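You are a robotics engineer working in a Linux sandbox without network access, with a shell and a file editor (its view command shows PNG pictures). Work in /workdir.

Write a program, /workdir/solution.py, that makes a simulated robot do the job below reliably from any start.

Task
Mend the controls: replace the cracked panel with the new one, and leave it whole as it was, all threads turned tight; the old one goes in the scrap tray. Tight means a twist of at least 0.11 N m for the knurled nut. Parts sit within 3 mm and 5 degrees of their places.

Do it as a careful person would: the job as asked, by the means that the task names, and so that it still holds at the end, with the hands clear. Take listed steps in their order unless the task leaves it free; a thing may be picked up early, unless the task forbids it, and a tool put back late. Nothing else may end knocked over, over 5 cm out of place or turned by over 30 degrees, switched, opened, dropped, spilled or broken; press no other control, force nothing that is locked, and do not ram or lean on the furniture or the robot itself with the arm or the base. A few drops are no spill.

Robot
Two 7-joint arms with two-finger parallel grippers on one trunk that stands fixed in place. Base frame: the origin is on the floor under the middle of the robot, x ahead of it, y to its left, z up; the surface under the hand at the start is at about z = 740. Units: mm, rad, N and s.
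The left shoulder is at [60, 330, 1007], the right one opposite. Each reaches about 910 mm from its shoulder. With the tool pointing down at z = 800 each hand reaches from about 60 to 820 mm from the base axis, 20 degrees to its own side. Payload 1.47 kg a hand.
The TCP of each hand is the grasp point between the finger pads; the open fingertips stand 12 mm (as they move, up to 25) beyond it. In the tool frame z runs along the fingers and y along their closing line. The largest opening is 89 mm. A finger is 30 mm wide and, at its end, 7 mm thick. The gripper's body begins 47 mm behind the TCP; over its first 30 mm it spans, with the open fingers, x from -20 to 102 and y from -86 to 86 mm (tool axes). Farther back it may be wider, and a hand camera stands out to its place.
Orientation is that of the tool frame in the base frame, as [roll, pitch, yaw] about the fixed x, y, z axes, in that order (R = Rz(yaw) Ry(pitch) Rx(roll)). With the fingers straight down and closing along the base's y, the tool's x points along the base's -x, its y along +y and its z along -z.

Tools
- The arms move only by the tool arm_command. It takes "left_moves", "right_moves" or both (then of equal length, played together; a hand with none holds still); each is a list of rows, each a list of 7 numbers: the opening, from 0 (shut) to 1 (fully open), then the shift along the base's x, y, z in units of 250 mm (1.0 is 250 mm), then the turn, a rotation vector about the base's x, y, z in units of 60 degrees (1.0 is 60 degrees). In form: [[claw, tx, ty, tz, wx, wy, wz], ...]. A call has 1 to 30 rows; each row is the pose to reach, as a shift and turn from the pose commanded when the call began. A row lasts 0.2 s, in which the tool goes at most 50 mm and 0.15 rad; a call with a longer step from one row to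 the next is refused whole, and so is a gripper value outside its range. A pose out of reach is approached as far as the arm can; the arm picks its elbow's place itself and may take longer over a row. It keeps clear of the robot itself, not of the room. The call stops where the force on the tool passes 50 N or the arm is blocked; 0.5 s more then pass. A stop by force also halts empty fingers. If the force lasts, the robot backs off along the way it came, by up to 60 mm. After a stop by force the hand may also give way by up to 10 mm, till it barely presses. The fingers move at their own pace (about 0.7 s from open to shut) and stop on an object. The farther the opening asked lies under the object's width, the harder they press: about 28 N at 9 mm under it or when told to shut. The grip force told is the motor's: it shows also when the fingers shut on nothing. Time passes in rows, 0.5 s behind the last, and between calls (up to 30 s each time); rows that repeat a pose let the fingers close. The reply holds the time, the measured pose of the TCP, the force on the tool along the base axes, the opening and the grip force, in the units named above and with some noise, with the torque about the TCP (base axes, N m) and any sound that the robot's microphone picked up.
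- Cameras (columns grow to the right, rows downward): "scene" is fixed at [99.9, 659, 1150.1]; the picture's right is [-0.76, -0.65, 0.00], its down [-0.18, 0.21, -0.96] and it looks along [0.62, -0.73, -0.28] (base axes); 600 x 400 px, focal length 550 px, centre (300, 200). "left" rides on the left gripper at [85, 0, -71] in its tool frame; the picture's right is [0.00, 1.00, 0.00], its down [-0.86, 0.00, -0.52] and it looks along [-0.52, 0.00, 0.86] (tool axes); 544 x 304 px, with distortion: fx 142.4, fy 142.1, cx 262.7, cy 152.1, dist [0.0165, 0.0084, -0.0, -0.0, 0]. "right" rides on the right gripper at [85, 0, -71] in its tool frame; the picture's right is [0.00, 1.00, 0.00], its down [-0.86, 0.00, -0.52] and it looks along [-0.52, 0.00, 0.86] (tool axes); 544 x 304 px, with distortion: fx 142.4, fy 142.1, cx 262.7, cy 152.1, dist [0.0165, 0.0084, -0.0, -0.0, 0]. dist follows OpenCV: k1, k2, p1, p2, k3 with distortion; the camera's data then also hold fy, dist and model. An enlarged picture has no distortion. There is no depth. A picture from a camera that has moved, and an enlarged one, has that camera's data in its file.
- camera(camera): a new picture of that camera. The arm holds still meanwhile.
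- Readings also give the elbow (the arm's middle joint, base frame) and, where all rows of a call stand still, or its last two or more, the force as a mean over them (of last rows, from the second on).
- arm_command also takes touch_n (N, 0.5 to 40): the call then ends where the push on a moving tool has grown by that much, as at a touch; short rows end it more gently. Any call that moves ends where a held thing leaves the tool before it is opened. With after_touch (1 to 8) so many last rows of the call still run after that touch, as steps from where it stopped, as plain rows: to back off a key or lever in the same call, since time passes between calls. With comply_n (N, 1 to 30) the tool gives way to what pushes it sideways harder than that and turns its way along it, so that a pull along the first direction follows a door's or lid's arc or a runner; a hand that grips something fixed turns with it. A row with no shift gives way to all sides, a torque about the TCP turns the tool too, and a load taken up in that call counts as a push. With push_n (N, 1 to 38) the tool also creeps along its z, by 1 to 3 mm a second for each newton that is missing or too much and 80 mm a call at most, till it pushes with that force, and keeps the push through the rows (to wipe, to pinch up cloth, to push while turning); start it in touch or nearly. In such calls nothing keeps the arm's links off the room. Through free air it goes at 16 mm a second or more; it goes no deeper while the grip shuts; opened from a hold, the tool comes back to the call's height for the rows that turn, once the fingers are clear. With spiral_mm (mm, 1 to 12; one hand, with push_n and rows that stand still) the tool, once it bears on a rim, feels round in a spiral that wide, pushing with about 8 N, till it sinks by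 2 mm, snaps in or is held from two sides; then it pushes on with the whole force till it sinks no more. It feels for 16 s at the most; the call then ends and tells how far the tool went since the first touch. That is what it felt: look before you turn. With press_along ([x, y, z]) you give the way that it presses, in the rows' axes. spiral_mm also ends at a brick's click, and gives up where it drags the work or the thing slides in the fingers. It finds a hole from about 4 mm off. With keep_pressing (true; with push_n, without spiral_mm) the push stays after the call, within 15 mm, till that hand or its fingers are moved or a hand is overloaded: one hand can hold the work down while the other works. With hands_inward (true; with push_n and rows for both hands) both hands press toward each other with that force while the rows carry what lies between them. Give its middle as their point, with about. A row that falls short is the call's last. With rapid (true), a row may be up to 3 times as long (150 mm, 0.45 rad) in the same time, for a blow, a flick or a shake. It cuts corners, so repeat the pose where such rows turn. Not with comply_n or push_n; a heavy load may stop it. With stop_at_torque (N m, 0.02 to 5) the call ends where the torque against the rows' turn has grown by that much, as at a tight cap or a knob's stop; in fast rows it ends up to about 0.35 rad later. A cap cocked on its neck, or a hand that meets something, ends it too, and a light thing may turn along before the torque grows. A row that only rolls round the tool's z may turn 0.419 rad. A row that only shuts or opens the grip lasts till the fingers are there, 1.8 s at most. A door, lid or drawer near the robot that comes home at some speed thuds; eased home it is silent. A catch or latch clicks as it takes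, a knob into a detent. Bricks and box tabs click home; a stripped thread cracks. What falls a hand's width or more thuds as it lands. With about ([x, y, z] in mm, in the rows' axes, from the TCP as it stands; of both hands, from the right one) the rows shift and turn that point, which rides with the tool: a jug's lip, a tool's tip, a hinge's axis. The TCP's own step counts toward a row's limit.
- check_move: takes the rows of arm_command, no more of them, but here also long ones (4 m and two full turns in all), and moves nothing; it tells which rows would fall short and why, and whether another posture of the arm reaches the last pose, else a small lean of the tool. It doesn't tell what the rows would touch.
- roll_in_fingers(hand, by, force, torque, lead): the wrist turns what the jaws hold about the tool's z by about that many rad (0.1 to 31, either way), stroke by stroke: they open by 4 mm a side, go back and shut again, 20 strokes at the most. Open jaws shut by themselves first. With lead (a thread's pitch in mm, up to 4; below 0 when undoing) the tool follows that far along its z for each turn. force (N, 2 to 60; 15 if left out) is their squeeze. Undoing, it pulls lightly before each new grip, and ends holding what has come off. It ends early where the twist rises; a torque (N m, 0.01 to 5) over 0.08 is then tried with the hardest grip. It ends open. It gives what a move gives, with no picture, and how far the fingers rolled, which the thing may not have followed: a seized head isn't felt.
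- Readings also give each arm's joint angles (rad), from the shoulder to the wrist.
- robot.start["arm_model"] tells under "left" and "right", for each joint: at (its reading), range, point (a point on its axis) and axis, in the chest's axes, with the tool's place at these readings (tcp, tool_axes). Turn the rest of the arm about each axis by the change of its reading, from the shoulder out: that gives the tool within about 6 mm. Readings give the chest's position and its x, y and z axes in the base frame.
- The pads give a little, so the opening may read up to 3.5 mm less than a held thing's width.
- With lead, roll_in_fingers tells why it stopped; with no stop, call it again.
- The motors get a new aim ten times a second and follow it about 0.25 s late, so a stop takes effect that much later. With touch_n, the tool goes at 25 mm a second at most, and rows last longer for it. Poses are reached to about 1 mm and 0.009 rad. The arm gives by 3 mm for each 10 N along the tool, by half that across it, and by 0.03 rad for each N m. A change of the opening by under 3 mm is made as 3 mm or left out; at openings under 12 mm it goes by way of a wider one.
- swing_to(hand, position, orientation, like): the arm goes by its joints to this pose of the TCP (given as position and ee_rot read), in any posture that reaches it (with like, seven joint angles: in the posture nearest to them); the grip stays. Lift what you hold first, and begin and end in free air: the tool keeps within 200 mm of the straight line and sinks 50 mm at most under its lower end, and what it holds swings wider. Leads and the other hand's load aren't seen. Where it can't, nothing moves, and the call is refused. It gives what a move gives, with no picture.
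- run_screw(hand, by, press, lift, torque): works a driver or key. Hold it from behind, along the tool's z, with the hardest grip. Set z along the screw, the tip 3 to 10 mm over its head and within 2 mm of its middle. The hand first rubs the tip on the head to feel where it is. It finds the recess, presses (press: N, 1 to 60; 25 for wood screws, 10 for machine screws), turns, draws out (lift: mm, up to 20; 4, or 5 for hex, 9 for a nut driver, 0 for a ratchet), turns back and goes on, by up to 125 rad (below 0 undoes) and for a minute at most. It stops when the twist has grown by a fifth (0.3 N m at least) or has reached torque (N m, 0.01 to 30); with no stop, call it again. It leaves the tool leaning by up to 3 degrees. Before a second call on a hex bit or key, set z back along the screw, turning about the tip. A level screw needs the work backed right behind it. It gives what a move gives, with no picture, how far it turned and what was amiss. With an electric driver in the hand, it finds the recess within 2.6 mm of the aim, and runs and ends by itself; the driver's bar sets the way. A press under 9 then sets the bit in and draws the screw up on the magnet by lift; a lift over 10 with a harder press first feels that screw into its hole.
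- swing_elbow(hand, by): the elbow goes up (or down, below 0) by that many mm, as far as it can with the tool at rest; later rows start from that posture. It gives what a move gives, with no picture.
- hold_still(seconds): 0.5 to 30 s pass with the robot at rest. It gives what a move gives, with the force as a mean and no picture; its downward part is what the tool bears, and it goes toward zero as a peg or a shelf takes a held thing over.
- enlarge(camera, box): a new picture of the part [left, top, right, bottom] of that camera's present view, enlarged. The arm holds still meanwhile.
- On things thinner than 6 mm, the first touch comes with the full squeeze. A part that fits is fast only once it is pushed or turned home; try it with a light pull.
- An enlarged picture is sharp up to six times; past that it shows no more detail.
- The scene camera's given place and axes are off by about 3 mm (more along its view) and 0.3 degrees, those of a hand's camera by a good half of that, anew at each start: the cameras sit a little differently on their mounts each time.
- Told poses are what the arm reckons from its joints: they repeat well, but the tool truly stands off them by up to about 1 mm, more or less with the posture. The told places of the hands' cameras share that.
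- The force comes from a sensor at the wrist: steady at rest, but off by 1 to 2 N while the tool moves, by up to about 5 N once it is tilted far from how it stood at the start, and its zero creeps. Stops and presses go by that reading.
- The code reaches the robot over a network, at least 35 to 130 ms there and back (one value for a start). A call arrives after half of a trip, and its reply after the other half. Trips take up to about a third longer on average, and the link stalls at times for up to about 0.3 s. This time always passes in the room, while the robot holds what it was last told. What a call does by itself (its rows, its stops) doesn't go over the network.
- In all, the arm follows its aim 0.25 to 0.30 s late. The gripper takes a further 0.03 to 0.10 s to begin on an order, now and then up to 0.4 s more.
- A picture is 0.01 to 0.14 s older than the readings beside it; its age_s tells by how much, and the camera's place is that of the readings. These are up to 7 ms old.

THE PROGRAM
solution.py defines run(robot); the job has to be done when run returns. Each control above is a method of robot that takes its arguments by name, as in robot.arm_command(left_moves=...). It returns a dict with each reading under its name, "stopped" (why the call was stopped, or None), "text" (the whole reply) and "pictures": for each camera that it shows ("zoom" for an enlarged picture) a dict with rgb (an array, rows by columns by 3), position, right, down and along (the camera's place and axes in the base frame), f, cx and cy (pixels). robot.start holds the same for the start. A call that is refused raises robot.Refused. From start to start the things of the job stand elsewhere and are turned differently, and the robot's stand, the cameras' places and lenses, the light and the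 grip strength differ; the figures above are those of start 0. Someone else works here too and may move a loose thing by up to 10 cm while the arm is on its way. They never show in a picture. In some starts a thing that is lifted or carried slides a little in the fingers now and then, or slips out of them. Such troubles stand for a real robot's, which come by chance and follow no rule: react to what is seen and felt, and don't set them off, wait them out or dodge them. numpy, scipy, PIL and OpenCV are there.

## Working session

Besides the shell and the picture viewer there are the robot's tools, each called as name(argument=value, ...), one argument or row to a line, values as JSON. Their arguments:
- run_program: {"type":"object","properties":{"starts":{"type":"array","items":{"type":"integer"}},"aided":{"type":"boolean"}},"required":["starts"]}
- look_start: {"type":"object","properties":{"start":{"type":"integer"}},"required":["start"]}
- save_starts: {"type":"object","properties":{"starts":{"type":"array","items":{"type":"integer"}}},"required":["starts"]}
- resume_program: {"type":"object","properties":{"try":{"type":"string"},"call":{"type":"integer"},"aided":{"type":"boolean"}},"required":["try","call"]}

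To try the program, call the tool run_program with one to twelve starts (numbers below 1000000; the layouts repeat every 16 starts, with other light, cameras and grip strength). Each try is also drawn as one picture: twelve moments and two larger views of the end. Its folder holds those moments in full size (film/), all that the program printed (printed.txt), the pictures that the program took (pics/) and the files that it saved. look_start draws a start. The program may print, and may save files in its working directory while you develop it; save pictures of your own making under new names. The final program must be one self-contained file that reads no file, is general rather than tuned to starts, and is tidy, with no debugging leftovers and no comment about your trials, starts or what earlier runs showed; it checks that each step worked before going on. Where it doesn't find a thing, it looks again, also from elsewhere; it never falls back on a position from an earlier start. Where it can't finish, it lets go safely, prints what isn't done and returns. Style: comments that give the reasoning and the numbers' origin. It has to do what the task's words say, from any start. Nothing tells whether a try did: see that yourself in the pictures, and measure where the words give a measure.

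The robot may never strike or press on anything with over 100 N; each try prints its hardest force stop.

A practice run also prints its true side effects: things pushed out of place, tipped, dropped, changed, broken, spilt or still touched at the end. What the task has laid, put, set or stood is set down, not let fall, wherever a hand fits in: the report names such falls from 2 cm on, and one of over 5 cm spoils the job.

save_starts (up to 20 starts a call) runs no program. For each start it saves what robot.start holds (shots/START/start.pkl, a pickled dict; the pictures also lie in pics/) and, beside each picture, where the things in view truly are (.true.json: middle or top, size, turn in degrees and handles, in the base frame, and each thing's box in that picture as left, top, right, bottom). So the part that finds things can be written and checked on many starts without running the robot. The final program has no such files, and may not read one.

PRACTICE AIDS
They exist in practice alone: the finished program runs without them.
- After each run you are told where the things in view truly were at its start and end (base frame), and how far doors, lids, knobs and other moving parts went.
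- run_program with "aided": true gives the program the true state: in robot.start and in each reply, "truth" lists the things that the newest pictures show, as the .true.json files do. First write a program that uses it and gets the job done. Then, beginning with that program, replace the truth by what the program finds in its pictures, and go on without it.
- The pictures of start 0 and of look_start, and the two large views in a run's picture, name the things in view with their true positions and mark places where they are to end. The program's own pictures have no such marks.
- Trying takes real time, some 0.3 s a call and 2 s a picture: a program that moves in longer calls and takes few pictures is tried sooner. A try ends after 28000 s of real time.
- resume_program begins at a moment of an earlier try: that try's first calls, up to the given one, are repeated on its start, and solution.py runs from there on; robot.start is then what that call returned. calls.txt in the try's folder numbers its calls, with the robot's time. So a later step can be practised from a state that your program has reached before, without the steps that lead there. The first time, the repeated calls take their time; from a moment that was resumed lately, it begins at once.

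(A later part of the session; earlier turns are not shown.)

```bash
cd /workdir && cat src/d_scene.py
```

```text
# ---- What is known of the bench, and the looking that keeps it true -----------
class Scene:
    def __init__(self, robot):
        self.left, self.right = Arm(robot, "left"), Arm(robot, "right")
        self.bench = BENCH_Z
        self.middle, self.direction = None, None    # of the panel's seat on the guitar's top
        self.tray = None                            # the middle of its floor, and its direction
        self.caps = [Part(kind, post) for post, kind in enumerate(CAPS)]
        self.nuts = [Part(NUT, post) for post in range(3)]
        self.old_panel, self.new_panel = Part(OLD_PANEL), Part(NEW_PANEL, fitted=False)
        self.fixtures = np.zeros((0, 3))            # points on the guitar's top and the tray's rim
        self.spots, self.room = None, None          # points on the bench, and the room around each

    def post(self, index, height=0.0):
        return self.middle + heading(self.direction) * HOLES[index] + UP * height

    def seat(self):
        """Centre and axis of a panel that is in its place."""
        return self.middle + UP * PANEL_H / 2, heading(self.direction)

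    def front(self):
        """The way from the row of posts to the free part of the bench."""
        across = heading(self.direction + np.pi / 2)
        return across * np.sign(across @ (self.left.shoulder - self.middle))

    def overhead(self, point):
        """The TCP's place for travelling: a held part clears the fitted caps by 12."""
        return at(point, self.bench + 117.0)

    def work_yaw(self):
        """Jaws closing along the row of posts, with the last joint well inside its range."""
        yaws = (self.direction + np.pi / 2, self.direction - np.pi / 2)
        return min(yaws, key=lambda yaw: abs(self.left.winding(self.middle, yaw) - np.pi))

    # ---- Room for the hand
    def others(self, part):
        """The centres of the other small parts, on their posts or loose."""
        return [self.post(other.post, 11 if other.kind is NUT else 25) if other.fitted else other.centre
                for other in self.caps + self.nuts if other is not part]

    def obstacles(self, part):
        """Points on top of all that is known to stand around, but that part."""
        points = [self.fixtures]
        points += [centre + circle(11.0, 10.0, count=8)[:, :3] for centre in self.others(part)]
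        points += [[self.post(index, height) for index in range(3) for height in (THREAD_TOP, SHAFT_TOP)]]
        panels = [self.seat()] + [(panel.centre, panel.axis) for panel in (self.old_panel, self.new_panel)
                                  if panel is not part and panel.centre is not None]
        points += [centre + axis * station + circle(PANEL_W / 2, PANEL_H / 2, count=12)[:, :3]
                   for centre, axis in panels for station in range(-60, 61, 20)]
        return np.concatenate(points)

    @staticmethod
    def crowding(obstacles, gap, position, yaw, lean=0.0):
        """How many obstacle points lie in the hand, which is taken as three boxes
        with a margin: the pads, their links, and the body with the camera."""
        x, y, z = ((obstacles - position) @ tool_axes(yaw, lean)).T
        pads = (abs(x) < 19) & (abs(y) < gap / 2 + 11) & (z < 24.5)
        links = (abs(x) < 21) & (abs(y) < gap / 2 + 35) & (z < -12)
        body = (x > -30) & (x < 108) & (abs(y) < 65) & (z < -42)
        return int((pads | links | body).sum())

    def free_spot(self, part, near, room, poses):
        """The bare place nearest to `near` that leaves the left hand free in its poses(place)."""
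        obstacles = self.obstacles(part)
        spots = self.spots[np.minimum(self.room, cKDTree(obstacles[:, :2]).query(self.spots[:, :2])[0]) > room]
        for spot in sorted((at(spot, self.bench) for spot in spots), key=lambda spot: apart(spot, near)):
            if all(self.left.spare_reach(*pose) > 30 and not self.crowding(obstacles, 40, *pose)
                   for pose in poses(spot)):
                return spot
        raise Unfinished("there is no free place on the bench")

    # ---- Viewpoints
    def hover(self, point, height, winding=OUTWARD):
        """Bring the open left hand over a point, or as near as it reaches."""
        arm = self.left
        arm.set_gap(FULL_GAP)
        place = at(point, self.bench + height)
        yaw = arm.yaw_for(place, winding)
        lean = -0.35 if winding == OUTWARD and arm.spare_reach(place, yaw) < 0 else 0.0
        while arm.spare_reach(place, yaw, lean) < 0 and apart(place, arm.shoulder) > 300:
            place = place + 10 * heading(bearing(arm.shoulder - place))
        arm.move(place, yaw, lean, within=5)

    def overviews(self, point):
        """Wide pictures from over a point, and then from around it."""
        for offset in ((0, 0, 0), (-90, 110, 0), (-90, -110, 0), (-170, 0, 0)):
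            self.hover(point + offset, 260)
            yield self.left.look()

    def two_views(self, points, margin):
        """Enlarged pictures from 120 mm apart: about 30 degrees of parallax."""
        middle = np.mean(points, axis=0)
        across = heading(bearing(middle - self.left.shoulder) + np.pi / 2)
        views = []
        for side in (60, -60):
            self.hover(middle + side * across, 150)
            views.append(self.left.look_at(points, margin))
        return views

    # ---- The guitar
    def survey(self):
        """Find the controls roughly, and the bare bench in front of them."""
        ahead = np.array([540.0, 30.0, 0.0])    # the middle of what both hands reach
        for view in self.overviews(ahead):
            plan = Plan(view, at(ahead, self.bench + BODY_H + PANEL_H), 450, 2.0)
            controls = find_controls(plan)
            if controls:
                break
        else:
            raise Unfinished("the cracked panel is not to be seen")
        self.middle, self.direction = at(controls[0], self.bench + BODY_H), controls[1]
        top, rim = (Plan(view, at(ahead, self.bench + height), 450, 6.0) for height in (BODY_H, TRAY_H))
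        self.fixtures = np.r_[top.points[top.teal], rim.points[rim.red]]
        free = at(self.middle + 170 * self.front(), self.bench)
        self.hover(free, 260)
        plan = Plan(self.left.look(), free, 350, 5.0)
        self.spots, self.room = plan.points.reshape(-1, 3), plan.room().ravel()

    def calibrate(self):
        """The camera sits about 2 mm and 0.2 degrees off its told place, too much for
        the posts: fit its mount to the knobs' bright discs, seen from six sides."""
        arm = self.left
        top_z = self.bench + BODY_H + THREAD_TOP + KNOB.height
        tops = [at(self.post(index), top_z) for index in (0, 1)]
        seen = []
        for winding, height in ((OUTWARD, 180), (OUTWARD, 110), (2.2, 110), (3.75, 180), (3.75, 110), (5.3, 110)):
            self.hover(np.mean(tops, axis=0), height, winding)
            view = arm.look_at(tops, 22)
            for index in (0, 1):
                top, _, score = match(view, circle(KNOB_DISC_R, 0.0, +1), tops[index], level(11))
                if score > 0.5:
                    tops[index] = top
                    seen.append((view.picture, index, view.project(top)))
        if len(seen) < 9:
            raise Mishap("the knobs are not seen from enough sides")

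        def misfit(unknown):
            """Each term in units of its likely error."""
            places = unknown[6:].reshape(2, 3)
            views = [(View(picture, unknown[:6]), places[index], uv) for picture, index, uv in seen]
            off = [(view.project(place) - uv) * view.pixel_size(place) / 0.15 for view, place, uv in views]
            return np.r_[np.ravel(off), unknown[:3] / 1.7, unknown[3:6] / 0.003, (places[:, 2] - top_z) / 0.3]

        fit = least_squares(misfit, np.r_[arm.mount, tops[0], tops[1]],
                            x_scale=np.r_[np.ones(3), np.full(3, 0.002), np.ones(6)])
        note("calibrated", fit.x[:6], len(seen), fit.cost, self.bench)
        # With 26 terms for 12 unknowns, a sound fit costs about 7.
        if fit.cost > 40:
            raise Mishap("the views of the knobs do not agree")
        arm.mount = fit.x[:6]
        first, second = fit.x[6:].reshape(2, 3)
        self.direction = bearing(second - first)
        self.middle = at((first + second) / 2 - heading(self.direction) * HOLES[:2].mean(), self.bench + BODY_H)

    def locate_posts(self, index):
        """Measure the seat anew from over that post, as the guitar creeps under the work."""
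        arm = self.left
        cap_on, nut_on = ([part.fitted for part in parts] for parts in (self.caps, self.nuts))
        for span, back in ((4, 0), (10, 20), (20, -20)):
            arm.move(self.overhead(self.post(index) + back * self.front()) + UP * (8 + abs(back)), self.work_yaw())
            view = arm.look_at([self.post(i, height) for i in range(3) for height in (8, 30)], 10 + span)
            middle, direction, score = find_posts(view, self.middle, self.direction, cap_on, nut_on, span)
            note("posts", (middle - self.middle)[:2], direction - self.direction, score, cap_on=cap_on, nut_on=nut_on, middle=self.middle, direction=self.direction)
            # A true fit scores over 0.35, a false one under 0.2.
            if score > 0.28:
                self.middle, self.direction = middle, direction
                return view
        raise Mishap("the posts are not to be seen")

    def nut_height(self, nut):
        """How far a nut on its post stands over the panel."""
        view = self.locate_posts(nut.post)
        seat = self.post(nut.post, PANEL_H + NUT.height / 2)
        outline = part_outline(NUT, seat - view.eye)
        centre, _, score = match(view, outline, seat + UP * 4, [UP * 6, heading(self.direction) * 0.5])
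        note("nut height", centre[2] - seat[2], score, seat=seat)
        if score < 0.15:
            nut.fitted, nut.centre = False, seat
            raise Mishap("the nut is not on its post")
        return centre[2] - seat[2]

    # ---- The tray and the panels
    def locate_tray(self):
        # Seen from above, the red patch is that of the tray's upper part.
        around = at(self.tray[0] if self.tray else self.middle - 150 * heading(self.direction), self.bench + 0.7 * TRAY_H)
        for view in self.overviews(around):
            plan = Plan(view, around, 400, 2.0)
            for bar in plan.bars(plan.red, 12, TRAY_L, TRAY_W, 45):
                self.hover(bar.middle, 200)
                ends = [bar.middle + heading(bar.direction) * station for station in (-60, 60)]
                plan = Plan(self.left.look_at(ends, 80), bar.middle, 160, 1.0)
                for close in plan.bars(plan.red, 12, TRAY_L, TRAY_W, 45):
                    self.tray = at(close.middle, self.bench + TRAY_FLOOR), close.direction
                    note("tray", self.tray[0], np.degrees(close.direction), close.misfit, dev_off("scrap tray", self.tray[0]))
                    return
        raise Unfinished("the scrap tray is not to be seen")

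    def locate_panel(self, panel):
        """Measure a loose panel's place, height and slope by its three holes."""
        # Halfway between lying on the bench and lying on the guitar.
        around = at(self.middle - 130 * heading(self.direction) if panel.centre is None else panel.centre, self.bench + 28)
        for view in self.overviews(around):
            bar = find_panel(view, panel.kind, around, 350)
            note("bar", panel.kind.name, bar and (bar.middle, np.degrees(bar.direction), bar.misfit))
            if bar is None:
                continue
            # On the posts its holes are filled, but then its place is known.
            if view.miss(bar.middle, self.middle + UP * 12) < 9 and abs(np.sin(bar.direction - self.direction)) < 0.07:
                self.locate_posts(1)
                panel.centre, panel.axis = self.seat()
                return
            views = self.two_views([bar.middle + heading(bar.direction) * station for station in (-60, 60)], 50)
            rows = [find_holes(view, panel.kind, bar) for view in views]
            if None in rows:
                continue
            holes = np.array([crossing(views, points) for points in zip(*rows)])
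            if apart(holes[0], holes[1]) < apart(holes[1], holes[2]):
                holes = holes[::-1]
            axis = unit(holes[2] - holes[0])
            tops = holes - HOLES[:, None] * axis
            note("holes", tops.mean(0), axis, np.ptp(tops, axis=0), dev_off(panel.kind.name, tops.mean(0) - UP * 4))
            if np.ptp(tops, axis=0).max() < 3.5:
                panel.centre, panel.axis = tops.mean(0) - UP * PANEL_H / 2, axis
                return
        raise Mishap(f"the {panel.kind.name} is not to be seen")

    # ---- Small loose parts
    def stands(self, part):
        """Whether a parked part is where it was left; if so, its centre is now exact."""
        arm, kind = self.left, part.kind
        arm.move(self.overhead(part.centre), self.work_yaw())
        view = arm.look_at([part.centre], 25)
        centre, _, score = match(view, part_outline(kind, part.centre - view.eye), part.centre, level(12))
        note("stands", kind.name, (centre - part.centre)[:2], score, dev_off(kind.name, centre))
        part.parked = score > SURE[kind]
        if part.parked:
            part.centre, part.axis = centre, UP
        return part.parked

    def examine(self, part, guess):
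        """Whether the part is there; if so, its centre and axis are now known."""
        kind = part.kind
        views = self.two_views([guess], 35)
        _, _, places = find_loose(views, kind, guess, 17, postures(kind), coarse=True)
        score, axis, places = find_loose(views, kind, crossing(views, places), 1.5, postures(kind, 72))
        centre = crossing(views, places)
        note("examine", kind.name, guess, centre, axis, score, dev_off(kind.name, centre))
        if score < SURE[kind] or min(np.linalg.norm(centre - other) for other in self.others(part)) < 9:
            return False
        part.centre, part.axis = centre, axis
        return True

    def search(self, part):
        """Look for a part that has fallen or was moved, in ever wider rings around its
        last place, and then once more from the opposite side."""
        for winding in (OUTWARD, OUTWARD + np.pi):
            ruled_out = self.others(part)
            for tile in (at(part.centre + offset, self.bench) for offset in grid(96, 3)):
                # The leaflet stands behind the guitar, and the trunk at the origin.
                if (self.middle - tile) @ self.front() > 130 or tile[0] < 220:
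                    continue
                self.hover(tile, 170, winding)
                corners = [tile + [x, y, z] for x in (-48, 48) for y in (-48, 48) for z in (8, BODY_H + 12)]
                view = self.left.look_at(corners, 14)
                found = sightings(view, part.kind, tile, self.bench)
                note("tile", part.kind.name, tile[:2], [(round(s, 2), p.round()) for s, p in found[:3]], len(found), tile=tile)
                for score, guess in found:
                    if score > 0.7 * SURE[part.kind] and all(view.miss(guess, other) > 8 for other in ruled_out):
                        if self.examine(part, guess):
                            return
                        ruled_out.append(guess)
        raise Unfinished(f"the {part.kind.name} is not to be found")


SURE = {KNOB: 0.4, TIP: 0.4, NUT: 0.28}
```

```bash
cd /workdir && cat src/e_hands.py
```

```text
# ---- Taking things up and setting them down -----------------------------------
class Hands(Scene):
    def retire(self, arm):
        """Wait at the arm's own side, out of the other's way and pictures."""
        place = np.array([300.0, 480.0 * arm.sign, 1050.0])
        if apart(arm.position, place) > 20:
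            arm.move(at(arm.position, max(arm.position[2], self.bench + 200)), within=10)
            arm.move(place, arm.yaw_for(place, 1.6), within=10)

    def rise(self, arm):
        if arm.position[2] < self.overhead(arm.position)[2] - 5:
            arm.move(self.overhead(arm.position))

    def release(self, arm):
        """Open by enough to leave whatever lies between the jaws, and go straight up."""
        if arm.position[2] < self.overhead(arm.position)[2] - 5:
            arm.set_gap(arm.gap + 12)
            self.rise(arm)

    def clear_hands(self):
        """From any state to empty hands in free air, with the right one out of the way."""
        for arm in (self.right, self.left):
            if arm.load is None:
                self.release(arm)
            elif arm.load.kind.width == PANEL_W:
                self.lay_aside(arm)
            else:
                self.park(arm.load)
        self.retire(self.right)

    def take(self, arm, part, place, yaw, lean=0.0, lift=18, **options):
        """Come down around a thing, shut the jaws and draw it slowly upward."""
        part.parked = False
        arm.move(self.overhead(place), yaw, lean if abs(lean) < 0.3 else 0.0, within=1.5)
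        arm.set_gap(part.kind.width + 13.5)
        arm.move(self.overhead(place), yaw, lean, within=1.5)
        if arm.feel_down(place[2] + 8, 5.0, 5.0) or arm.feel_down(place[2] + 1, 4.0, 2.0):
            raise Mishap(f"the fingers met something on their way to the {part.kind.name}")
        arm.move(place, within=0.5)
        arm.grasp(part, **options)
        arm.shift(lift, 2.0, **options)

    def set_down(self, arm, place, yaw, lean=0.0, force=2.0):
        """Carry the load to where the TCP is due at `place`, and let go once it bears."""
        self.rise(arm)
        arm.move(self.overhead(place), yaw, lean)
        # It may have slid in the fingers, so the touch can come early or late.
        if arm.feel_down(place[2] + 12, 6.0, 5.0) or not arm.feel_down(place[2] - 8, force):
            raise Mishap(f"the {arm.load.kind.name} does not come to rest where it should")
        note("set down", arm.load.kind.name, arm.position - place)
        self.release(arm)

    # ---- Small parts
    def park(self, part):
        """Stand the held part on the bench in front of its post."""
        yaw, grip = self.work_yaw(), UP * part.kind.grip
        spot = self.free_spot(part, self.post(part.post) + 135 * self.front(), 52, lambda spot: [(spot + grip, yaw)])
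        self.set_down(self.left, spot + grip, yaw)
        part.centre = at(part.centre, self.bench + part.kind.height / 2)
        if not self.stands(part):
            raise Mishap(f"the {part.kind.name} does not stand where it was put")

    def pick(self, part):
        """Take a loose part from above as it lies, with the hand where there is most room."""
        arm, kind = self.left, part.kind
        if abs(part.axis[2]) > 0.5:
            height = kind.grip - kind.height / 2
            yaws = self.work_yaw() + np.radians(np.arange(-180, 180, 15))
        else:
            height = NUT.grip - kind.width / 2
            yaws = bearing(part.axis) + np.array([0.0, np.pi])
        obstacles = self.obstacles(part)
        # Next to a wall, the part goes between the pads' edges instead of their middles.
        poses = [(part.centre + UP * height + heading(yaw) * offset, yaw) for offset in (0, 9, -9) for yaw in yaws]
        poses = [pose for pose in poses if arm.spare_reach(*pose) > 0]
        if not poses:
            raise Unfinished(f"the {kind.name} lies out of reach")
        place, yaw = min(poses, key=lambda pose: 5 * self.crowding(obstacles, kind.width + 13.5, *pose)
                         + apart(pose[0], part.centre) / 2 + abs(wrap(pose[1] - self.work_yaw())))
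        self.take(arm, part, place, yaw)
        return place - part.centre

    def turn_over(self, part):
        """Bring a fallen part one step nearer to standing.

        The hand takes it leaning 58 degrees toward its top and lets it go leaning 32
        the other way, as far as the camera clears the bench.  That needs room and a
        top that points sideways, so the part is first laid down that way.
        """
        arm, kind = self.left, part.kind
        side = self.direction + np.pi * (np.sin(self.direction) < 0)
        taking, leaving = np.radians(58), np.radians(-32)
        lying = abs(part.axis[2]) < 0.5
        height = kind.width / 2 if lying else kind.height / 2

        def pose(spot, yaw, lean):
            """A pad's corner is 1 mm over the bench, and the part's centre 2.5 mm inside its end."""
            tips = 1.0 + PAD_HALF_WIDTH * np.sin(abs(lean))
            along = (height - 1.0 - PAD_HALF_WIDTH * np.sin(taking) - 2.5 * np.cos(taking)) / np.sin(taking)
            axes = tool_axes(yaw, lean)
            return at(spot - along * axes[:, 0] + 2.5 * axes[:, 2], self.bench + tips) - 25.4 * axes[:, 2], yaw, lean

        spot = self.free_spot(part, self.middle + 170 * self.front(), 60,
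                              lambda spot: [pose(spot, side, taking), pose(spot, side, leaving),
                                            (spot + UP * kind.grip, side + np.pi)])
        yaw = bearing(part.axis) if lying else side
        if kind is NUT and np.cos(yaw - side) < 0:
            yaw += np.pi
        if apart(part.centre, spot) > 30 or abs(wrap(yaw - side)) > 0.4:
            offset = self.pick(part)
            turn = side - yaw if lying else self.work_yaw() - arm.yaw
            self.set_down(arm, spot + UP * height + Rotation.from_rotvec(UP * turn).apply(offset), arm.yaw + turn)
        else:
            centre = part.centre
            self.take(arm, part, *pose(centre, yaw, taking))
            self.set_down(arm, *pose(centre, yaw, leaving))
            arm.move(self.overhead(centre), yaw)
            part.centre = centre

    def fetch(self, part):
        """Take up a loose part, wherever and however it has come to lie."""
        # A knob on its head needs three calls of turn_over; the rest is for parts that roll.
        for _ in range(8):
            if not (part.parked and self.stands(part)):
                self.search(part)
            if part.axis[2] > 0.5:
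                self.pick(part)
                return
            self.turn_over(part)
        raise Mishap(f"the {part.kind.name} does not stay upright")

    # ---- Panels
    @staticmethod
    def panel_pose(centre, axis, grip):
        """TCP, yaw and lean for holding a panel there, with the pads' lowest corner
        1 mm over its underside.  A grip is (station, lean, end toward the camera)."""
        station, lean, end = grip
        yaw = bearing(axis * end)
        clear = 1.0 + PAD_HALF_WIDTH * (np.sin(abs(lean)) + abs(axis[2]))
        tips = centre + axis * station + UP * (clear - PANEL_H / 2)
        return tips - tool_axes(yaw, lean)[:, 2] * tip_length(PANEL_W), yaw, lean

    def plan_grip(self, arm, places):
        """The least awkward grip with which the arm reaches a panel at all these places."""
        grips = [(station, np.radians(lean), end) for station in (0, 15, -15, 30, -30, 40, -40)
                 for lean in (0, 5, -5, 10, -10, 15, -15) for end in (1, -1)]
        for grip in sorted(grips, key=lambda grip: abs(grip[0]) / 4 + abs(np.degrees(grip[1]))):
            poses = [self.panel_pose(centre + UP * lift, axis, grip) for centre, axis in places for lift in (0, 80)]
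            if min(arm.spare_reach(*pose) for pose in poses) > 0:
                return grip
        return None

    def take_panel(self, arm, panel, goals):
        """Lift a panel with a grip that serves at one of the goals, each a centre and an
        axis, and return both.  One that the arm cannot take is first brought nearer."""
        if arm is self.right:
            self.retire(self.left)
        for goal in goals:
            grip = self.plan_grip(arm, [(panel.centre, panel.axis), goal])
            note("grip", grip)
            if grip:
                # Giving way sideways keeps the guitar from being dragged by its posts.
                self.take(arm, panel, *self.panel_pose(panel.centre, panel.axis, grip), lift=34, comply_n=2)
                self.rise(arm)
                return grip, goal
        for helper in (self.left, self.right):
            grip = self.plan_grip(helper, [(panel.centre, panel.axis)])
            if grip:
                self.retire(self.right if helper is self.left else self.left)
                self.take(helper, panel, *self.panel_pose(panel.centre, panel.axis, grip), lift=34, comply_n=2)
                raise Mishap(f"the {panel.kind.name} must first be laid within reach")
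        raise Unfinished(f"the {panel.kind.name} lies out of reach")

    def lay_aside(self, arm):
        """Lay the held panel flat on the bench where both hands reach it."""
        panel = arm.load
        near = self.middle + 180 * self.front() - 180 * heading(self.direction)
        spot = self.free_spot(panel, near, PANEL_L / 2 + 20, lambda spot: [])
        yaw = arm.yaw_for(spot, np.clip(arm.winding(arm.position, arm.yaw), OUTWARD, 2 * np.pi - OUTWARD))
        panel.axis = heading(yaw)
        self.lower_panel(arm, *self.panel_pose(spot + UP * PANEL_H / 2, panel.axis, (0, arm.lean, 1)))

    def lower_panel(self, arm, place, yaw, lean):
        # A panel that hangs askew swings level in the pads under about 3 N.
        self.set_down(arm, place, yaw, lean, force=5.0)
```

```bash
cd /workdir && cat src/f_job.py src/z_dev.py build.py
```

```text
# ---- The steps of the job -----------------------------------------------------
class Job(Hands):
    def prepare(self):
        self.survey()
        self.feel_bench()
        self.calibrate()

    def feel_bench(self):
        """All heights are reckoned from the bench, and pictures alone don't give that."""
        arm, yaw = self.left, self.work_yaw()
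        spot = self.free_spot(None, self.middle + 135 * self.front(), 52, lambda spot: [(spot + UP * 25, yaw)])
        arm.set_gap(30)
        arm.move(self.overhead(spot), yaw)
        length = tip_length(arm.gap)
        if arm.feel_down(spot[2] + length + 12, 6.0, 5.0) or not arm.feel_down(spot[2] + length - 12, 2.0):
            raise Mishap("the bench is not felt where it should be")
        change = arm.position[2] - length - self.bench
        self.bench += change
        self.middle, self.fixtures = self.middle + UP * change, self.fixtures + UP * change
        self.rise(arm)

    # ---- Taking apart
    def remove(self, part):
        """Take a cap or nut off its post and park it."""
        if part.fitted and part.kind is NUT:
            self.undo(part)
        elif part.fitted:
            self.locate_posts(part.post)
            self.take(self.left, part, self.post(part.post, THREAD_TOP + part.kind.grip), self.work_yaw())
        elif not part.parked:
            self.fetch(part)
        self.clear_hands()

    def roll_nut(self, nut, height, by, **options):
        """One spell of rolling a nut that stands that high over the panel.

        The hand creeps upward as it rolls, till the pads ride off the nut.  So spells
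        are short, and each begins with the fingertips up to 2 mm below the nut's foot.
        """
        arm = self.left
        tips = max(height - 2.0, 1.0)
        # Going down, the hand follows the thread only as far as the panel leaves room.
        lead = -PITCH if by < 0 else float(np.clip((tips - 1.0) * 2 * np.pi / by, 0.01, PITCH))
        arm.set_gap(NUT.width + 9)
        place = self.post(nut.post, PANEL_H + tips + tip_length(NUT.width))
        if arm.position[2] > place[2] + 10:
            arm.move(self.overhead(place), within=1.5)
            if arm.feel_down(place[2] + 1, 4.0, 3.0):
                raise Mishap("the fingers met something on their way to the nut")
        arm.move(place, within=0.6)
        rolled = arm.roll(by, lead=lead, **options)
        if "nothing" in arm.stopped:
            raise Mishap("the jaws lost the nut")
        return rolled

    def undo(self, nut):
        arm = self.left
        height = self.nut_height(nut)
        # The thread is 8 mm long, which is five spells of a turn and a half.
        for _ in range(8):
            rolled = self.roll_nut(nut, height, -3 * np.pi, force=25, torque=0.5)
            if "still held" in arm.stopped:
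                arm.grasp(nut)
                arm.shift(18, 2.0)
                return
            height = min(height + abs(rolled) * PITCH / (2 * np.pi), THREAD_TOP - PANEL_H)
        raise Mishap("the nut does not come off")

    def scrapped(self):
        """Whether the cracked panel is seen to lie on the tray's floor."""
        panel, (floor, _) = self.old_panel, self.tray
        self.locate_panel(panel)
        return apart(panel.centre, floor) < 30 and panel.centre[2] < floor[2] + PANEL_H

    def scrap_old_panel(self):
        arm, panel = self.right, self.old_panel
        self.locate_tray()
        if panel.fitted:
            self.locate_posts(1)
            panel.centre, panel.axis = self.seat()
        elif self.scrapped():
            return
        floor, direction = self.tray
        ways = sorted((heading(direction), -heading(direction)), key=lambda way: -way[0])
        grip, goal = self.take_panel(arm, panel, [(floor + UP * PANEL_H / 2, way) for way in ways])
        self.lower_panel(arm, *self.panel_pose(*goal, grip))
        self.retire(arm)
        if not self.scrapped():
            raise Mishap("the cracked panel does not lie in the tray")

    # ---- Putting together
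    def fit_new_panel(self):
        arm, panel = self.left, self.new_panel
        self.locate_posts(1)
        self.locate_panel(panel)
        grip, goal = self.take_panel(arm, panel, [self.seat()])
        seat, yaw, lean = self.panel_pose(*goal, grip)
        arm.move(self.overhead(seat), yaw, lean, within=1.0)

        # The holes leave 0.6 mm around the threads: see how the panel sits in the hand.
        top = self.middle + UP * PANEL_H + arm.position - seat
        along = self.direction + wrap(arm.yaw - yaw)
        view = arm.look_at([top + heading(along) * station for station in (-60, 60)], 25)
        holes = np.concatenate([placed(circle(HOLE_R, 0.0, -1, count=28), heading(along) * hole) for hole in HOLES])
        found, turned, score = match(view, holes, top, level(6), UP * 0.05)
        note("holes in hand", found - top, turned, score)
        # A level panel scores over 0.55; one that has swung in the pads far less.
        if score < 0.42:
            raise Mishap("the new panel has shifted in the fingers")
        turn = wrap(self.direction - along - turned)
        seat = self.middle + UP * PANEL_H + Rotation.from_rotvec(UP * turn).apply(arm.position - found)
        arm.move(seat + UP * (SHAFT_TOP + 4), arm.yaw + turn, lean, within=0.4)
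        if not arm.feel_down(seat[2] + 12, 3.0):
            arm.feel_down(seat[2] - 5, 3.0)
        note("panel on", arm.position - seat, arm.force, arm.stopped)
        for _ in range(2):
            # It may catch on the shafts' ends and again on the threads' shoulders.
            if arm.position[2] > seat[2] + 2:
                arm.press(8, spiral_mm=3, press_along=[0, 0, -1])
                note("panel spiral", arm.position - seat, arm.force, arm.stopped)
        if arm.position[2] > seat[2] + 2:
            raise Mishap("the new panel does not go over the posts")
        self.release(arm)
        panel.fitted, (panel.centre, panel.axis) = True, self.seat()

    def put_on_post(self, part, force, push, slack):
        """Lower a part over its shaft, till its foot is within `slack` of the thread's top."""
        arm, kind = self.left, part.kind
        self.fetch(part)
        self.rise(arm)
        self.locate_posts(part.post)

        # The jaws centre it one way; the picture tells where it sits along the pads.
        centre = part.centre
        view = arm.look_at([centre], 25)
        slides = [arm.axes[:, 0] * 8, arm.axes[:, 1] * 0.5]
        found, _, score = match(view, part_outline(kind, centre - view.eye), centre, slides)
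        offset = (found - centre) @ arm.axes[:, 0]
        note("held", kind.name, offset, score)
        if score < 0.8 * SURE[kind] or abs(offset) > 2.5:
            raise Mishap(f"the {kind.name} has shifted in the fingers")
        seat = self.post(part.post, THREAD_TOP + kind.grip) - offset * arm.axes[:, 0]
        arm.move(seat + UP * (SHAFT_TOP - THREAD_TOP + 3), within=0.4)
        arm.feel_down(seat[2] - 3, force)
        note("on", kind.name, arm.position - seat, arm.force, arm.stopped)
        if arm.position[2] > seat[2] + slack:
            arm.press(push, spiral_mm=3)
            note("spiral", kind.name, arm.position - seat, arm.force, arm.stopped)
        if arm.position[2] > seat[2] + slack:
            raise Mishap(f"the {kind.name} does not go over its shaft")
        part.fitted = True

    def fit_nut(self, nut):
        if nut.fitted:
            height = self.nut_height(nut)
        else:
            self.put_on_post(nut, 2.5, 6, 4.0)
            height = THREAD_TOP - PANEL_H
        # 0.16 N m is well over the 0.11 asked for and just under what the pads hold;
        # where they slip first and the twist never gets there, a little less will do.
        stops = 0
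        for torque in [0.16] * 8 + [0.145] * 2 + [0.13] * 2:
            rolled = self.roll_nut(nut, height, 3 * np.pi if height > 0.5 else 3, force=20, torque=torque)
            height = max(height - rolled * PITCH / (2 * np.pi), 0.0)
            # A stop counts once a fresh grip gets no farther.
            stops = stops + 1 if "rose to the torque" in self.left.stopped else 0
            if stops > 1 and rolled < 1.5:
                break
        self.release(self.left)
        if self.nut_height(nut) > 1.5:
            self.undo(nut)
            raise Mishap("the nut did not run down its thread")
        if not stops:
            raise Mishap("the nut does not get tight")

    def fit_cap(self, cap):
        arm, kind = self.left, cap.kind
        if cap.fitted:
            self.locate_posts(cap.post)
        else:
            self.put_on_post(cap, 4.0, 12, 8.0)
            # Caps click home at about 15 N.
            arm.press(20, comply_n=2)
            note("pushed", arm.force)
            self.release(arm)

        # The pads can slide under that push, so the shut fingertips feel whether the
        # top is at its height, and press it if not; the catch lies 4 mm higher.
        top = self.post(cap.post, THREAD_TOP + kind.height + tip_length(0))
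        arm.set_gap(0)
        for _ in range(3):
            arm.move(top + UP * 14, self.work_yaw(), within=0.8)
            if not arm.feel_down(top[2] - 4, 3.0):
                cap.fitted = False
                raise Mishap(f"the {kind.name} is not on its shaft")
            note("cap top", arm.position - top, arm.force)
            if arm.position[2] < top[2] + 1.0:
                self.rise(arm)
                return
            arm.press(28, comply_n=2)
        raise Mishap(f"the {kind.name} does not go home")

    def finish(self):
        """With the caps back on, the posts' outline is that of the whole controls."""
        self.left.set_gap(FULL_GAP)
        self.locate_posts(1)
        self.retire(self.left)

    def steps(self):
        def each(text, action, parts):
            return [(text.format(f"{part.kind.name} at post {part.post + 1}"), partial(action, part)) for part in parts]

        return [("find the controls", self.prepare),
                *each("pull off the {}", self.remove, self.caps),
                *each("undo the {}", self.remove, self.nuts),
                ("lay the cracked panel in the scrap tray", self.scrap_old_panel),
                ("put on the new panel", self.fit_new_panel),
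                *each("turn the {} tight", self.fit_nut, self.nuts),
                *each("press on the {}", self.fit_cap, self.caps),
                ("look the work over", self.finish)]

    def persist(self, step):
        for _ in range(6):
            try:
                self.clear_hands()
                step()
                return
            except Mishap as mishap:
                print(f"Once more, as {mishap}.")
        raise Unfinished("six tries of one step have failed")

    def give_up(self):
        """Set down what is held, if that can still be done, and take the hands away."""
        for action in (self.clear_hands, self.clear_hands, partial(self.release, self.left),
                       partial(self.retire, self.left)):
            try:
                action()
            except (Mishap, Unfinished, self.left.robot.Refused) as trouble:
                print(f"While letting go: {trouble}.")


def run(robot):
    job = Job(robot)
    steps = job.steps()
    for number, (_, step) in enumerate(steps):
        try:
            job.persist(step)
        except (Unfinished, robot.Refused) as trouble:
            job.give_up()
            print(f"Stopped, as {trouble}. Not done: " + "; ".join(text for text, _ in steps[number:]) + ".")
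            return
    print("The new panel is on, its nuts are tight, the caps are home and the old panel is in the tray.")


# ======== DEV ONLY ========
import pickle, traceback, time, base64
np.set_printoptions(precision=2, suppress=True, linewidth=220)
LOG, TXT, DEV = [], [], {"n": 0, "truth": [], "clock": 0}
def fmt(v):
    if isinstance(v, (list, tuple)): return "[" + " ".join(fmt(x) for x in v) + "]"
    if isinstance(v, float): return f"{v:.3f}" if abs(v) < 1 else f"{v:.2f}"
    return str(v)
def note(tag, *a, **k):
    TXT.append(f"#{DEV['n']} ** {tag} " + " ".join(fmt(x) for x in a))
    LOG.append(dict(note=tag, n=DEV["n"], a=a, k=k))
class Spy:
    def __init__(s, robot):
        s.robot, s.start, s.Refused = robot, robot.start, robot.Refused
    def __getattr__(s, name):
        def call(**k):
            r = getattr(s.robot, name)(**k)
            DEV["n"] += 1; DEV["clock"] = r.get("clock")
            if "truth" in r: DEV["truth"] = r["truth"]
            side = k.get("hand") or k.get("camera") or ("left" if "left_moves" in k else "right")
            if name in ("camera", "enlarge"):
                TXT.append(f"#{DEV['n']} {name} {k}")
                LOG.append(dict(call=name, n=DEV["n"], side=side, opts=k, reply={a: b for a, b in r.items() if a not in ("pictures", "text")}))
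                return r
            rows = k.get(side + "_moves")
            opts = {a: b for a, b in k.items() if not a.endswith("_moves") and a not in ("hand", "camera")}
            extra = [l for l in r["text"].split("\n") if not l.startswith(("left_", "right_", "left joints", "right joints", "chest", "clock", "stopped", "truth")) and name not in ("camera", "enlarge")]
            R = Rotation.from_euler("xyz", r[side + "_ee_rot"]).as_matrix()
            TXT.append(f"#{DEV['n']} {r.get('clock')} {name[:4]} {side[0]} {len(rows) if rows else ''} {np.array(rows[-1][1:4]) * 250 if rows else ''} {opts or ''} p={np.array(r[side + '_position'])} yaw={np.degrees(wrap(bearing(R[:, 1]) - np.pi / 2)):.1f} t={(R[:2, 2] * 1000).round()} f={np.array(r[side + '_force'])} gap={r[side + '_finger_gap']} {(r['stopped'] or '')[:130]} {str(extra)[:260] if extra else ''}")
            LOG.append(dict(call=name, n=DEV["n"], side=side, opts=opts, reply={a: b for a, b in r.items() if a not in ("pictures", "text")}))
            return r
        return call
def things(name):
    return [t for t in DEV["truth"] if name in t["name"] and "centre" in t]
def dev_off(name, point):
    T = things(name.split()[-1] if "panel" not in name else name)
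    if not T: return "notruth"
    t = min(T, key=lambda t: np.linalg.norm(np.array(t["centre"]) - point))
    return f"off{(point - np.array(t['centre'])).round(1)} tilt{t['tilt']} yaw{t['yaw']:.0f}"
def snapshot(job):
    keep = lambda o: {k: v for k, v in o.__dict__.items() if k not in ("robot", "left", "right")}
    return pickle.dumps(plain((keep(job), keep(job.left), keep(job.right))))
KINDS = {k.name: k for k in (KNOB, TIP, NUT, OLD_PANEL, NEW_PANEL)}
def plain(o):
    if isinstance(o, Kind): return ("__kind", o.name)
    if isinstance(o, Part): return ("__part", plain(o.__dict__))
    if isinstance(o, dict): return {plain(k): plain(v) for k, v in o.items()}
    if type(o) in (list, tuple): return type(o)(plain(x) for x in o)
    return o
def rich(o):
    if type(o) is tuple and len(o) == 2 and isinstance(o[0], str) and o[0] == "__kind": return KINDS[o[1]]
    if type(o) is tuple and len(o) == 2 and isinstance(o[0], str) and o[0] == "__part":
        v = Part.__new__(Part); v.__dict__.update(rich(o[1])); return v
    if isinstance(o, dict): return {rich(k): rich(v) for k, v in o.items()}
    if type(o) in (list, tuple): return type(o)(rich(x) for x in o)
    return o
_print = print
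def print(*a):
    note("SAY", *a)
def run(robot):
    spy = Spy(robot); snaps = {}; number = -1
    try:
        if RESUME:
            first, DEV["n"], blob = RESUME
            job = Job.__new__(Job); job.left, job.right = Arm.__new__(Arm), Arm.__new__(Arm)
            for o, d in zip((job, job.left, job.right), rich(pickle.loads(base64.b64decode(blob)))): o.__dict__.update(d)
            job.left.robot = job.right.robot = spy
        else:
            first, job = 0, Job(spy)
        DEV["job"] = job
        for number, (name, step) in enumerate(job.steps()):
            if number < first: continue
            TXT.append(f"#{DEV['n']} ==== {number} {name}"); snaps[number] = (DEV["n"], snapshot(job))
            if number == STOP: break
            job.persist(step)
            open("log.txt", "w").write("\n".join(TXT))
        _print("DEV done", number, DEV["n"], sum("SAY" in l for l in TXT), "mishaps")
    except Exception as e:
        TXT.append(traceback.format_exc()); _print("DEV FAIL", number, DEV["n"], repr(e)[:200])
        try:
            spy.camera(camera="left"); spy.camera(camera="scene")
        except Exception: pass
    open("log.txt", "w").write("\n".join(TXT))
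    pickle.dump(dict(log=plain(LOG), snaps=snaps), open("log.pkl", "wb"))
import sys,glob,pickle,base64,re
# build.py final | dev [stop=STEP] [resume=RUN:STEP]
src=''.join(open(f).read() for f in sorted(glob.glob('src/[a-y]*_*.py')))
opt=dict(a.split('=',1) for a in sys.argv[2:])
if sys.argv[1]=='final':
    src=''.join(l for l in src.splitlines(True) if not l.lstrip().startswith('note('))
else:
    res=None
    if 'resume' in opt:
        run,step=opt['resume'].split(':'); step=int(step)
        n,blob=pickle.load(open(glob.glob(f'runs/{run}/**/log.pkl',recursive=True)[0],'rb'))['snaps'][step]
        res=(step,n,base64.b64encode(blob).decode()); print('resume call',n)
    src+=open('src/z_dev.py').read()+f'\nSTOP={int(opt.get("stop",99))!r}\nRESUME={res!r}\n'
    if 'extra' in opt: src+=open(opt['extra']).read()
open('solution.py','w').write(src); compile(src,'s','exec'); print(len(src.splitlines()),'lines')
```

```bash
cd /workdir && ls runs | tail -20 && cat lg.py ov.py rolls.py dist.py lastp.py
```

```text
015_start15
015_start6
015_start9
016_start1
016_start10
016_start11
016_start12
016_start13
016_start14
016_start2
016_start3
016_start4
016_start5
016_start7
016_start8
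017_start7
018_start1
018_start13
018_start2
018_start5
import sys,re
# lg.py RUN [from [to]] : compact log; with 'n' only notes and stops
run=sys.argv[1]; a=[x for x in sys.argv[2:] if x.isdigit()]; notes='n' in sys.argv[2:]
lo=int(a[0]) if a else 0; hi=int(a[1]) if len(a)>1 else 10**9
for l in open(f'runs/{run}/log.txt').read().split('\n'):
    m=re.match(r'#(\d+) ',l)
    if m and not lo<=int(m.group(1))<=hi: continue
    if notes and m and not ('**' in l or '====' in l or 'left the tool' in l or 'heard' in l or ' roll ' in l): continue
    l=re.sub(r'\s+',' ',l); l=re.sub(r'\[ ','[',l); l=re.sub(r' \]',']',l); l=re.sub(r'(\d)\.(?=[ \]])',r'\1',l).replace("'",'').replace('arm_ ','')
    l=re.sub(r'stopped in row (\d+) \(\w+ hand\): the force on the tool changed.*?(\[|$)',r'TOUCH\1 \2',l)
    l=l.replace('the twist at the wrist rose to the torque asked for','TORQUE').replace('it has come off its thread and is still held','OFF').replace('fingers rolled','rolled')
    print(l[:230])
import json,glob,pickle,sys
from PIL import Image
exec(''.join(open(f).read() for f in ['src/a_head.py','src/b_vision.py','src/bb_outline.py']))
np.set_printoptions(precision=2,suppress=True,linewidth=200)
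def load(f):
    d=json.load(open(f[:-4]+'.json')); d['rgb']=np.array(Image.open(f).convert('RGB')); return d
class Run:
    def __init__(s,name):
        s.name=name; d=pickle.load(open(f'runs/{name}/log.pkl','rb')); s.log=d['log']; s.snaps=d['snaps']
        s.state=pickle.loads(list(s.snaps.values())[-1][1])
        s.calls=[e for e in s.log if e.get('call') in('camera','enlarge')]
        fs=[f for f in sorted(glob.glob(f'runs/{name}/pics/*.png'),key=lambda f:int(f.split('/')[-1].split('_')[0])) if not f.split('/')[-1].startswith('000')]
        s.files={e['n']:f for e,f in zip(s.calls,fs)}; s.side={e['n']:e['side'] for e in s.calls}
    def view(s,n,mount=None):
        a=s.state[1 if s.side[n]!='right' else 2]
        return View(load(s.files[n]),a['mount'] if mount is None else mount,a['grey'])
    def notes(s,tag): return [e for e in s.log if e.get('note')==tag]
    def truth(s,n): return [e for e in s.log if e.get('call') and e['n']==n][0]['reply'].get('truth',[])
_match=match; DRAW=[]
def match(view,outline,guess,slides,hinge=np.zeros(3)):
    p,an,sc=_match(view,outline,guess,slides,hinge); DRAW.append((view,view.project(placed(outline,p,hinge/(np.linalg.norm(hinge)+1e-9)*an)[:,:3]))); return p,an,sc
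KINDS={k.name:k for k in (KNOB,TIP,NUT)}
def pose(R,n,side='left'):
    r=[e for e in R.log if e.get('call') and e['n']<=n and side+'_position' in e['reply']][-1]['reply']
    return np.array(r[side+'_position']),Rotation.from_euler('xyz',r[side+'_ee_rot']).as_matrix()
def nearest(R,n,name,p):
    T=[t for t in R.truth(n) if name in t['name'] and 'centre' in t]
    return min(T,key=lambda t:np.linalg.norm(t['centre']-p)) if T else None
def draw(view,scale=2):
    im=cv2.resize(view.picture['rgb'],None,fx=scale,fy=scale,interpolation=cv2.INTER_CUBIC)
    for v,uv in DRAW:
        if v is view:
            for u in uv: cv2.circle(im,tuple(int(round(x)) for x in (u+.5)*scale-.5),1,(255,0,255),-1)
    return im
def sheet(ims,n,out='tmp/a.png'):
    h=max(i.shape[0] for i in ims); w=max(i.shape[1] for i in ims); M=np.zeros((h*((len(ims)+n-1)//n),w*n,3),np.uint8)
    for k,i in enumerate(ims): M[k//n*h:k//n*h+i.shape[0],k%n*w:k%n*w+i.shape[1]]=i
    Image.fromarray(M).save(out)
import sys,glob,pickle,numpy as np
np.set_printoptions(precision=1,suppress=True)
for d in sorted(glob.glob(f'runs/{sys.argv[1]}'),key=lambda s:int(s.split('start')[1])):
    log=pickle.load(open(d+'/log.pkl','rb'))['log']; prev=None; out=[]
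    for e in log:
        if 'call' not in e or 'left_position' not in e['reply']: continue
        r=e['reply']
        if e['call']=='roll_in_fingers':
            P=np.array(r['left_position'])
            def nz(r):
                T=[t for t in r.get('truth',[]) if 'nut' in t['name'] and 'centre' in t]
                T=[t for t in T if np.linalg.norm((t['centre']-P)[:2])<15]
                return (T[0]['centre'][2]-3, np.round((P-T[0]['centre'])[:2],1)) if T else (None,None)
            st=(r['stopped'] or '')
            st='TQ' if 'torque' in st else 'OFF' if 'held' in st else 'NOTH' if 'nothing' in st else st[:30]
            z0,z1=nz(prev)[0],nz(r)[0]
            out.append(f"#{e['n']} {e['opts']['by']:.0f}>{r['fingers rolled']:.1f} z{prev['left_position'][2]:.1f}>{P[2]:.1f} n{z0}>{z1} g{r['left_finger_gap']:.0f} {st}")
        prev=r
    print(d[5:]); print('  '+' | '.join(out).replace('.0>','>').replace('.0 ',' '))
import sys,glob,pickle,numpy as np
from scipy.spatial.transform import Rotation
np.set_printoptions(precision=0,suppress=True)
for d in sorted(glob.glob(f'runs/{sys.argv[1]}_start*'),key=lambda s:int(s.split('start')[1])):
    log=pickle.load(open(d+'/log.pkl','rb'))['log']; out=[]; last={}; held={}
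    for e in log:
        if 'call' not in e: continue
        r=e['reply']; T=[t for t in r.get('truth',[]) if 'centre' in t]
        if 'left the tool' in (r.get('stopped') or ''): out.append(f"#{e['n']} LEFT-TOOL")
        if 'left_position' not in r: continue
        for t in T:
            if t['name'] in('new panel','scrap tray','guitar body','panel rest','cracked panel'):
                c=np.array(t['centre']); p=last.get(t['name']); last[t['name']]=c
                near=min(np.linalg.norm(c-r[s+'_position']) if r[s+'_grasp_force']>5 else 999 for s in('left','right'))
                if p is not None and np.linalg.norm(c-p)>8 and near>70 and abs(c[2]-p[2])<3: out.append(f"#{e['n']} MOVED {t['name']} {c-p}")
        s=e['side']
        if r[s+'_grasp_force']>5 and r[s+'_finger_gap']>5 and T:
            R=Rotation.from_euler('xyz',r[s+'_ee_rot']).as_matrix(); P=np.array(r[s+'_position'])
            w={'nut':16,'knob':22.8,'tip':12.4,'panel':42}
            C=[t for t in T if abs(w.get(t['name'].split()[-1],0)-r[s+'_finger_gap'])<2.5]
            if not C: continue
            t=min(C,key=lambda t:np.linalg.norm(t['centre']-P)); o=(t['centre']-P)@R
            if np.linalg.norm(o)>(60 if 'panel' in t['name'] else 30): continue
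            h=held.get(s)
            if h is not None and (np.linalg.norm(o-h[0])>2.4 or abs(t['tilt']-h[1])>3) and 'push_n' not in e['opts']: out.append(f"#{e['n']} slide {t['name']} {o-h[0]} tilt {t['tilt']}")
            held[s]=(o,t['tilt'])
        else: held[s]=None
    print(d[5:],'; '.join(out))
import sys,glob
from PIL import Image
ims=[]
for r in sys.argv[1:]:
    fs=sorted(glob.glob(f'runs/{r}/pics/*.png'),key=lambda f:int(f.split('/')[-1].split('_')[0]))[-2:]
    ims+= [Image.open(f).convert('RGB') for f in fs]
M=Image.new('RGB',(1144,400*(len(ims)//2)))
for k,i in enumerate(ims): M.paste(i,(k%2*544,k//2*400))
M.save('tmp/a.png')
```

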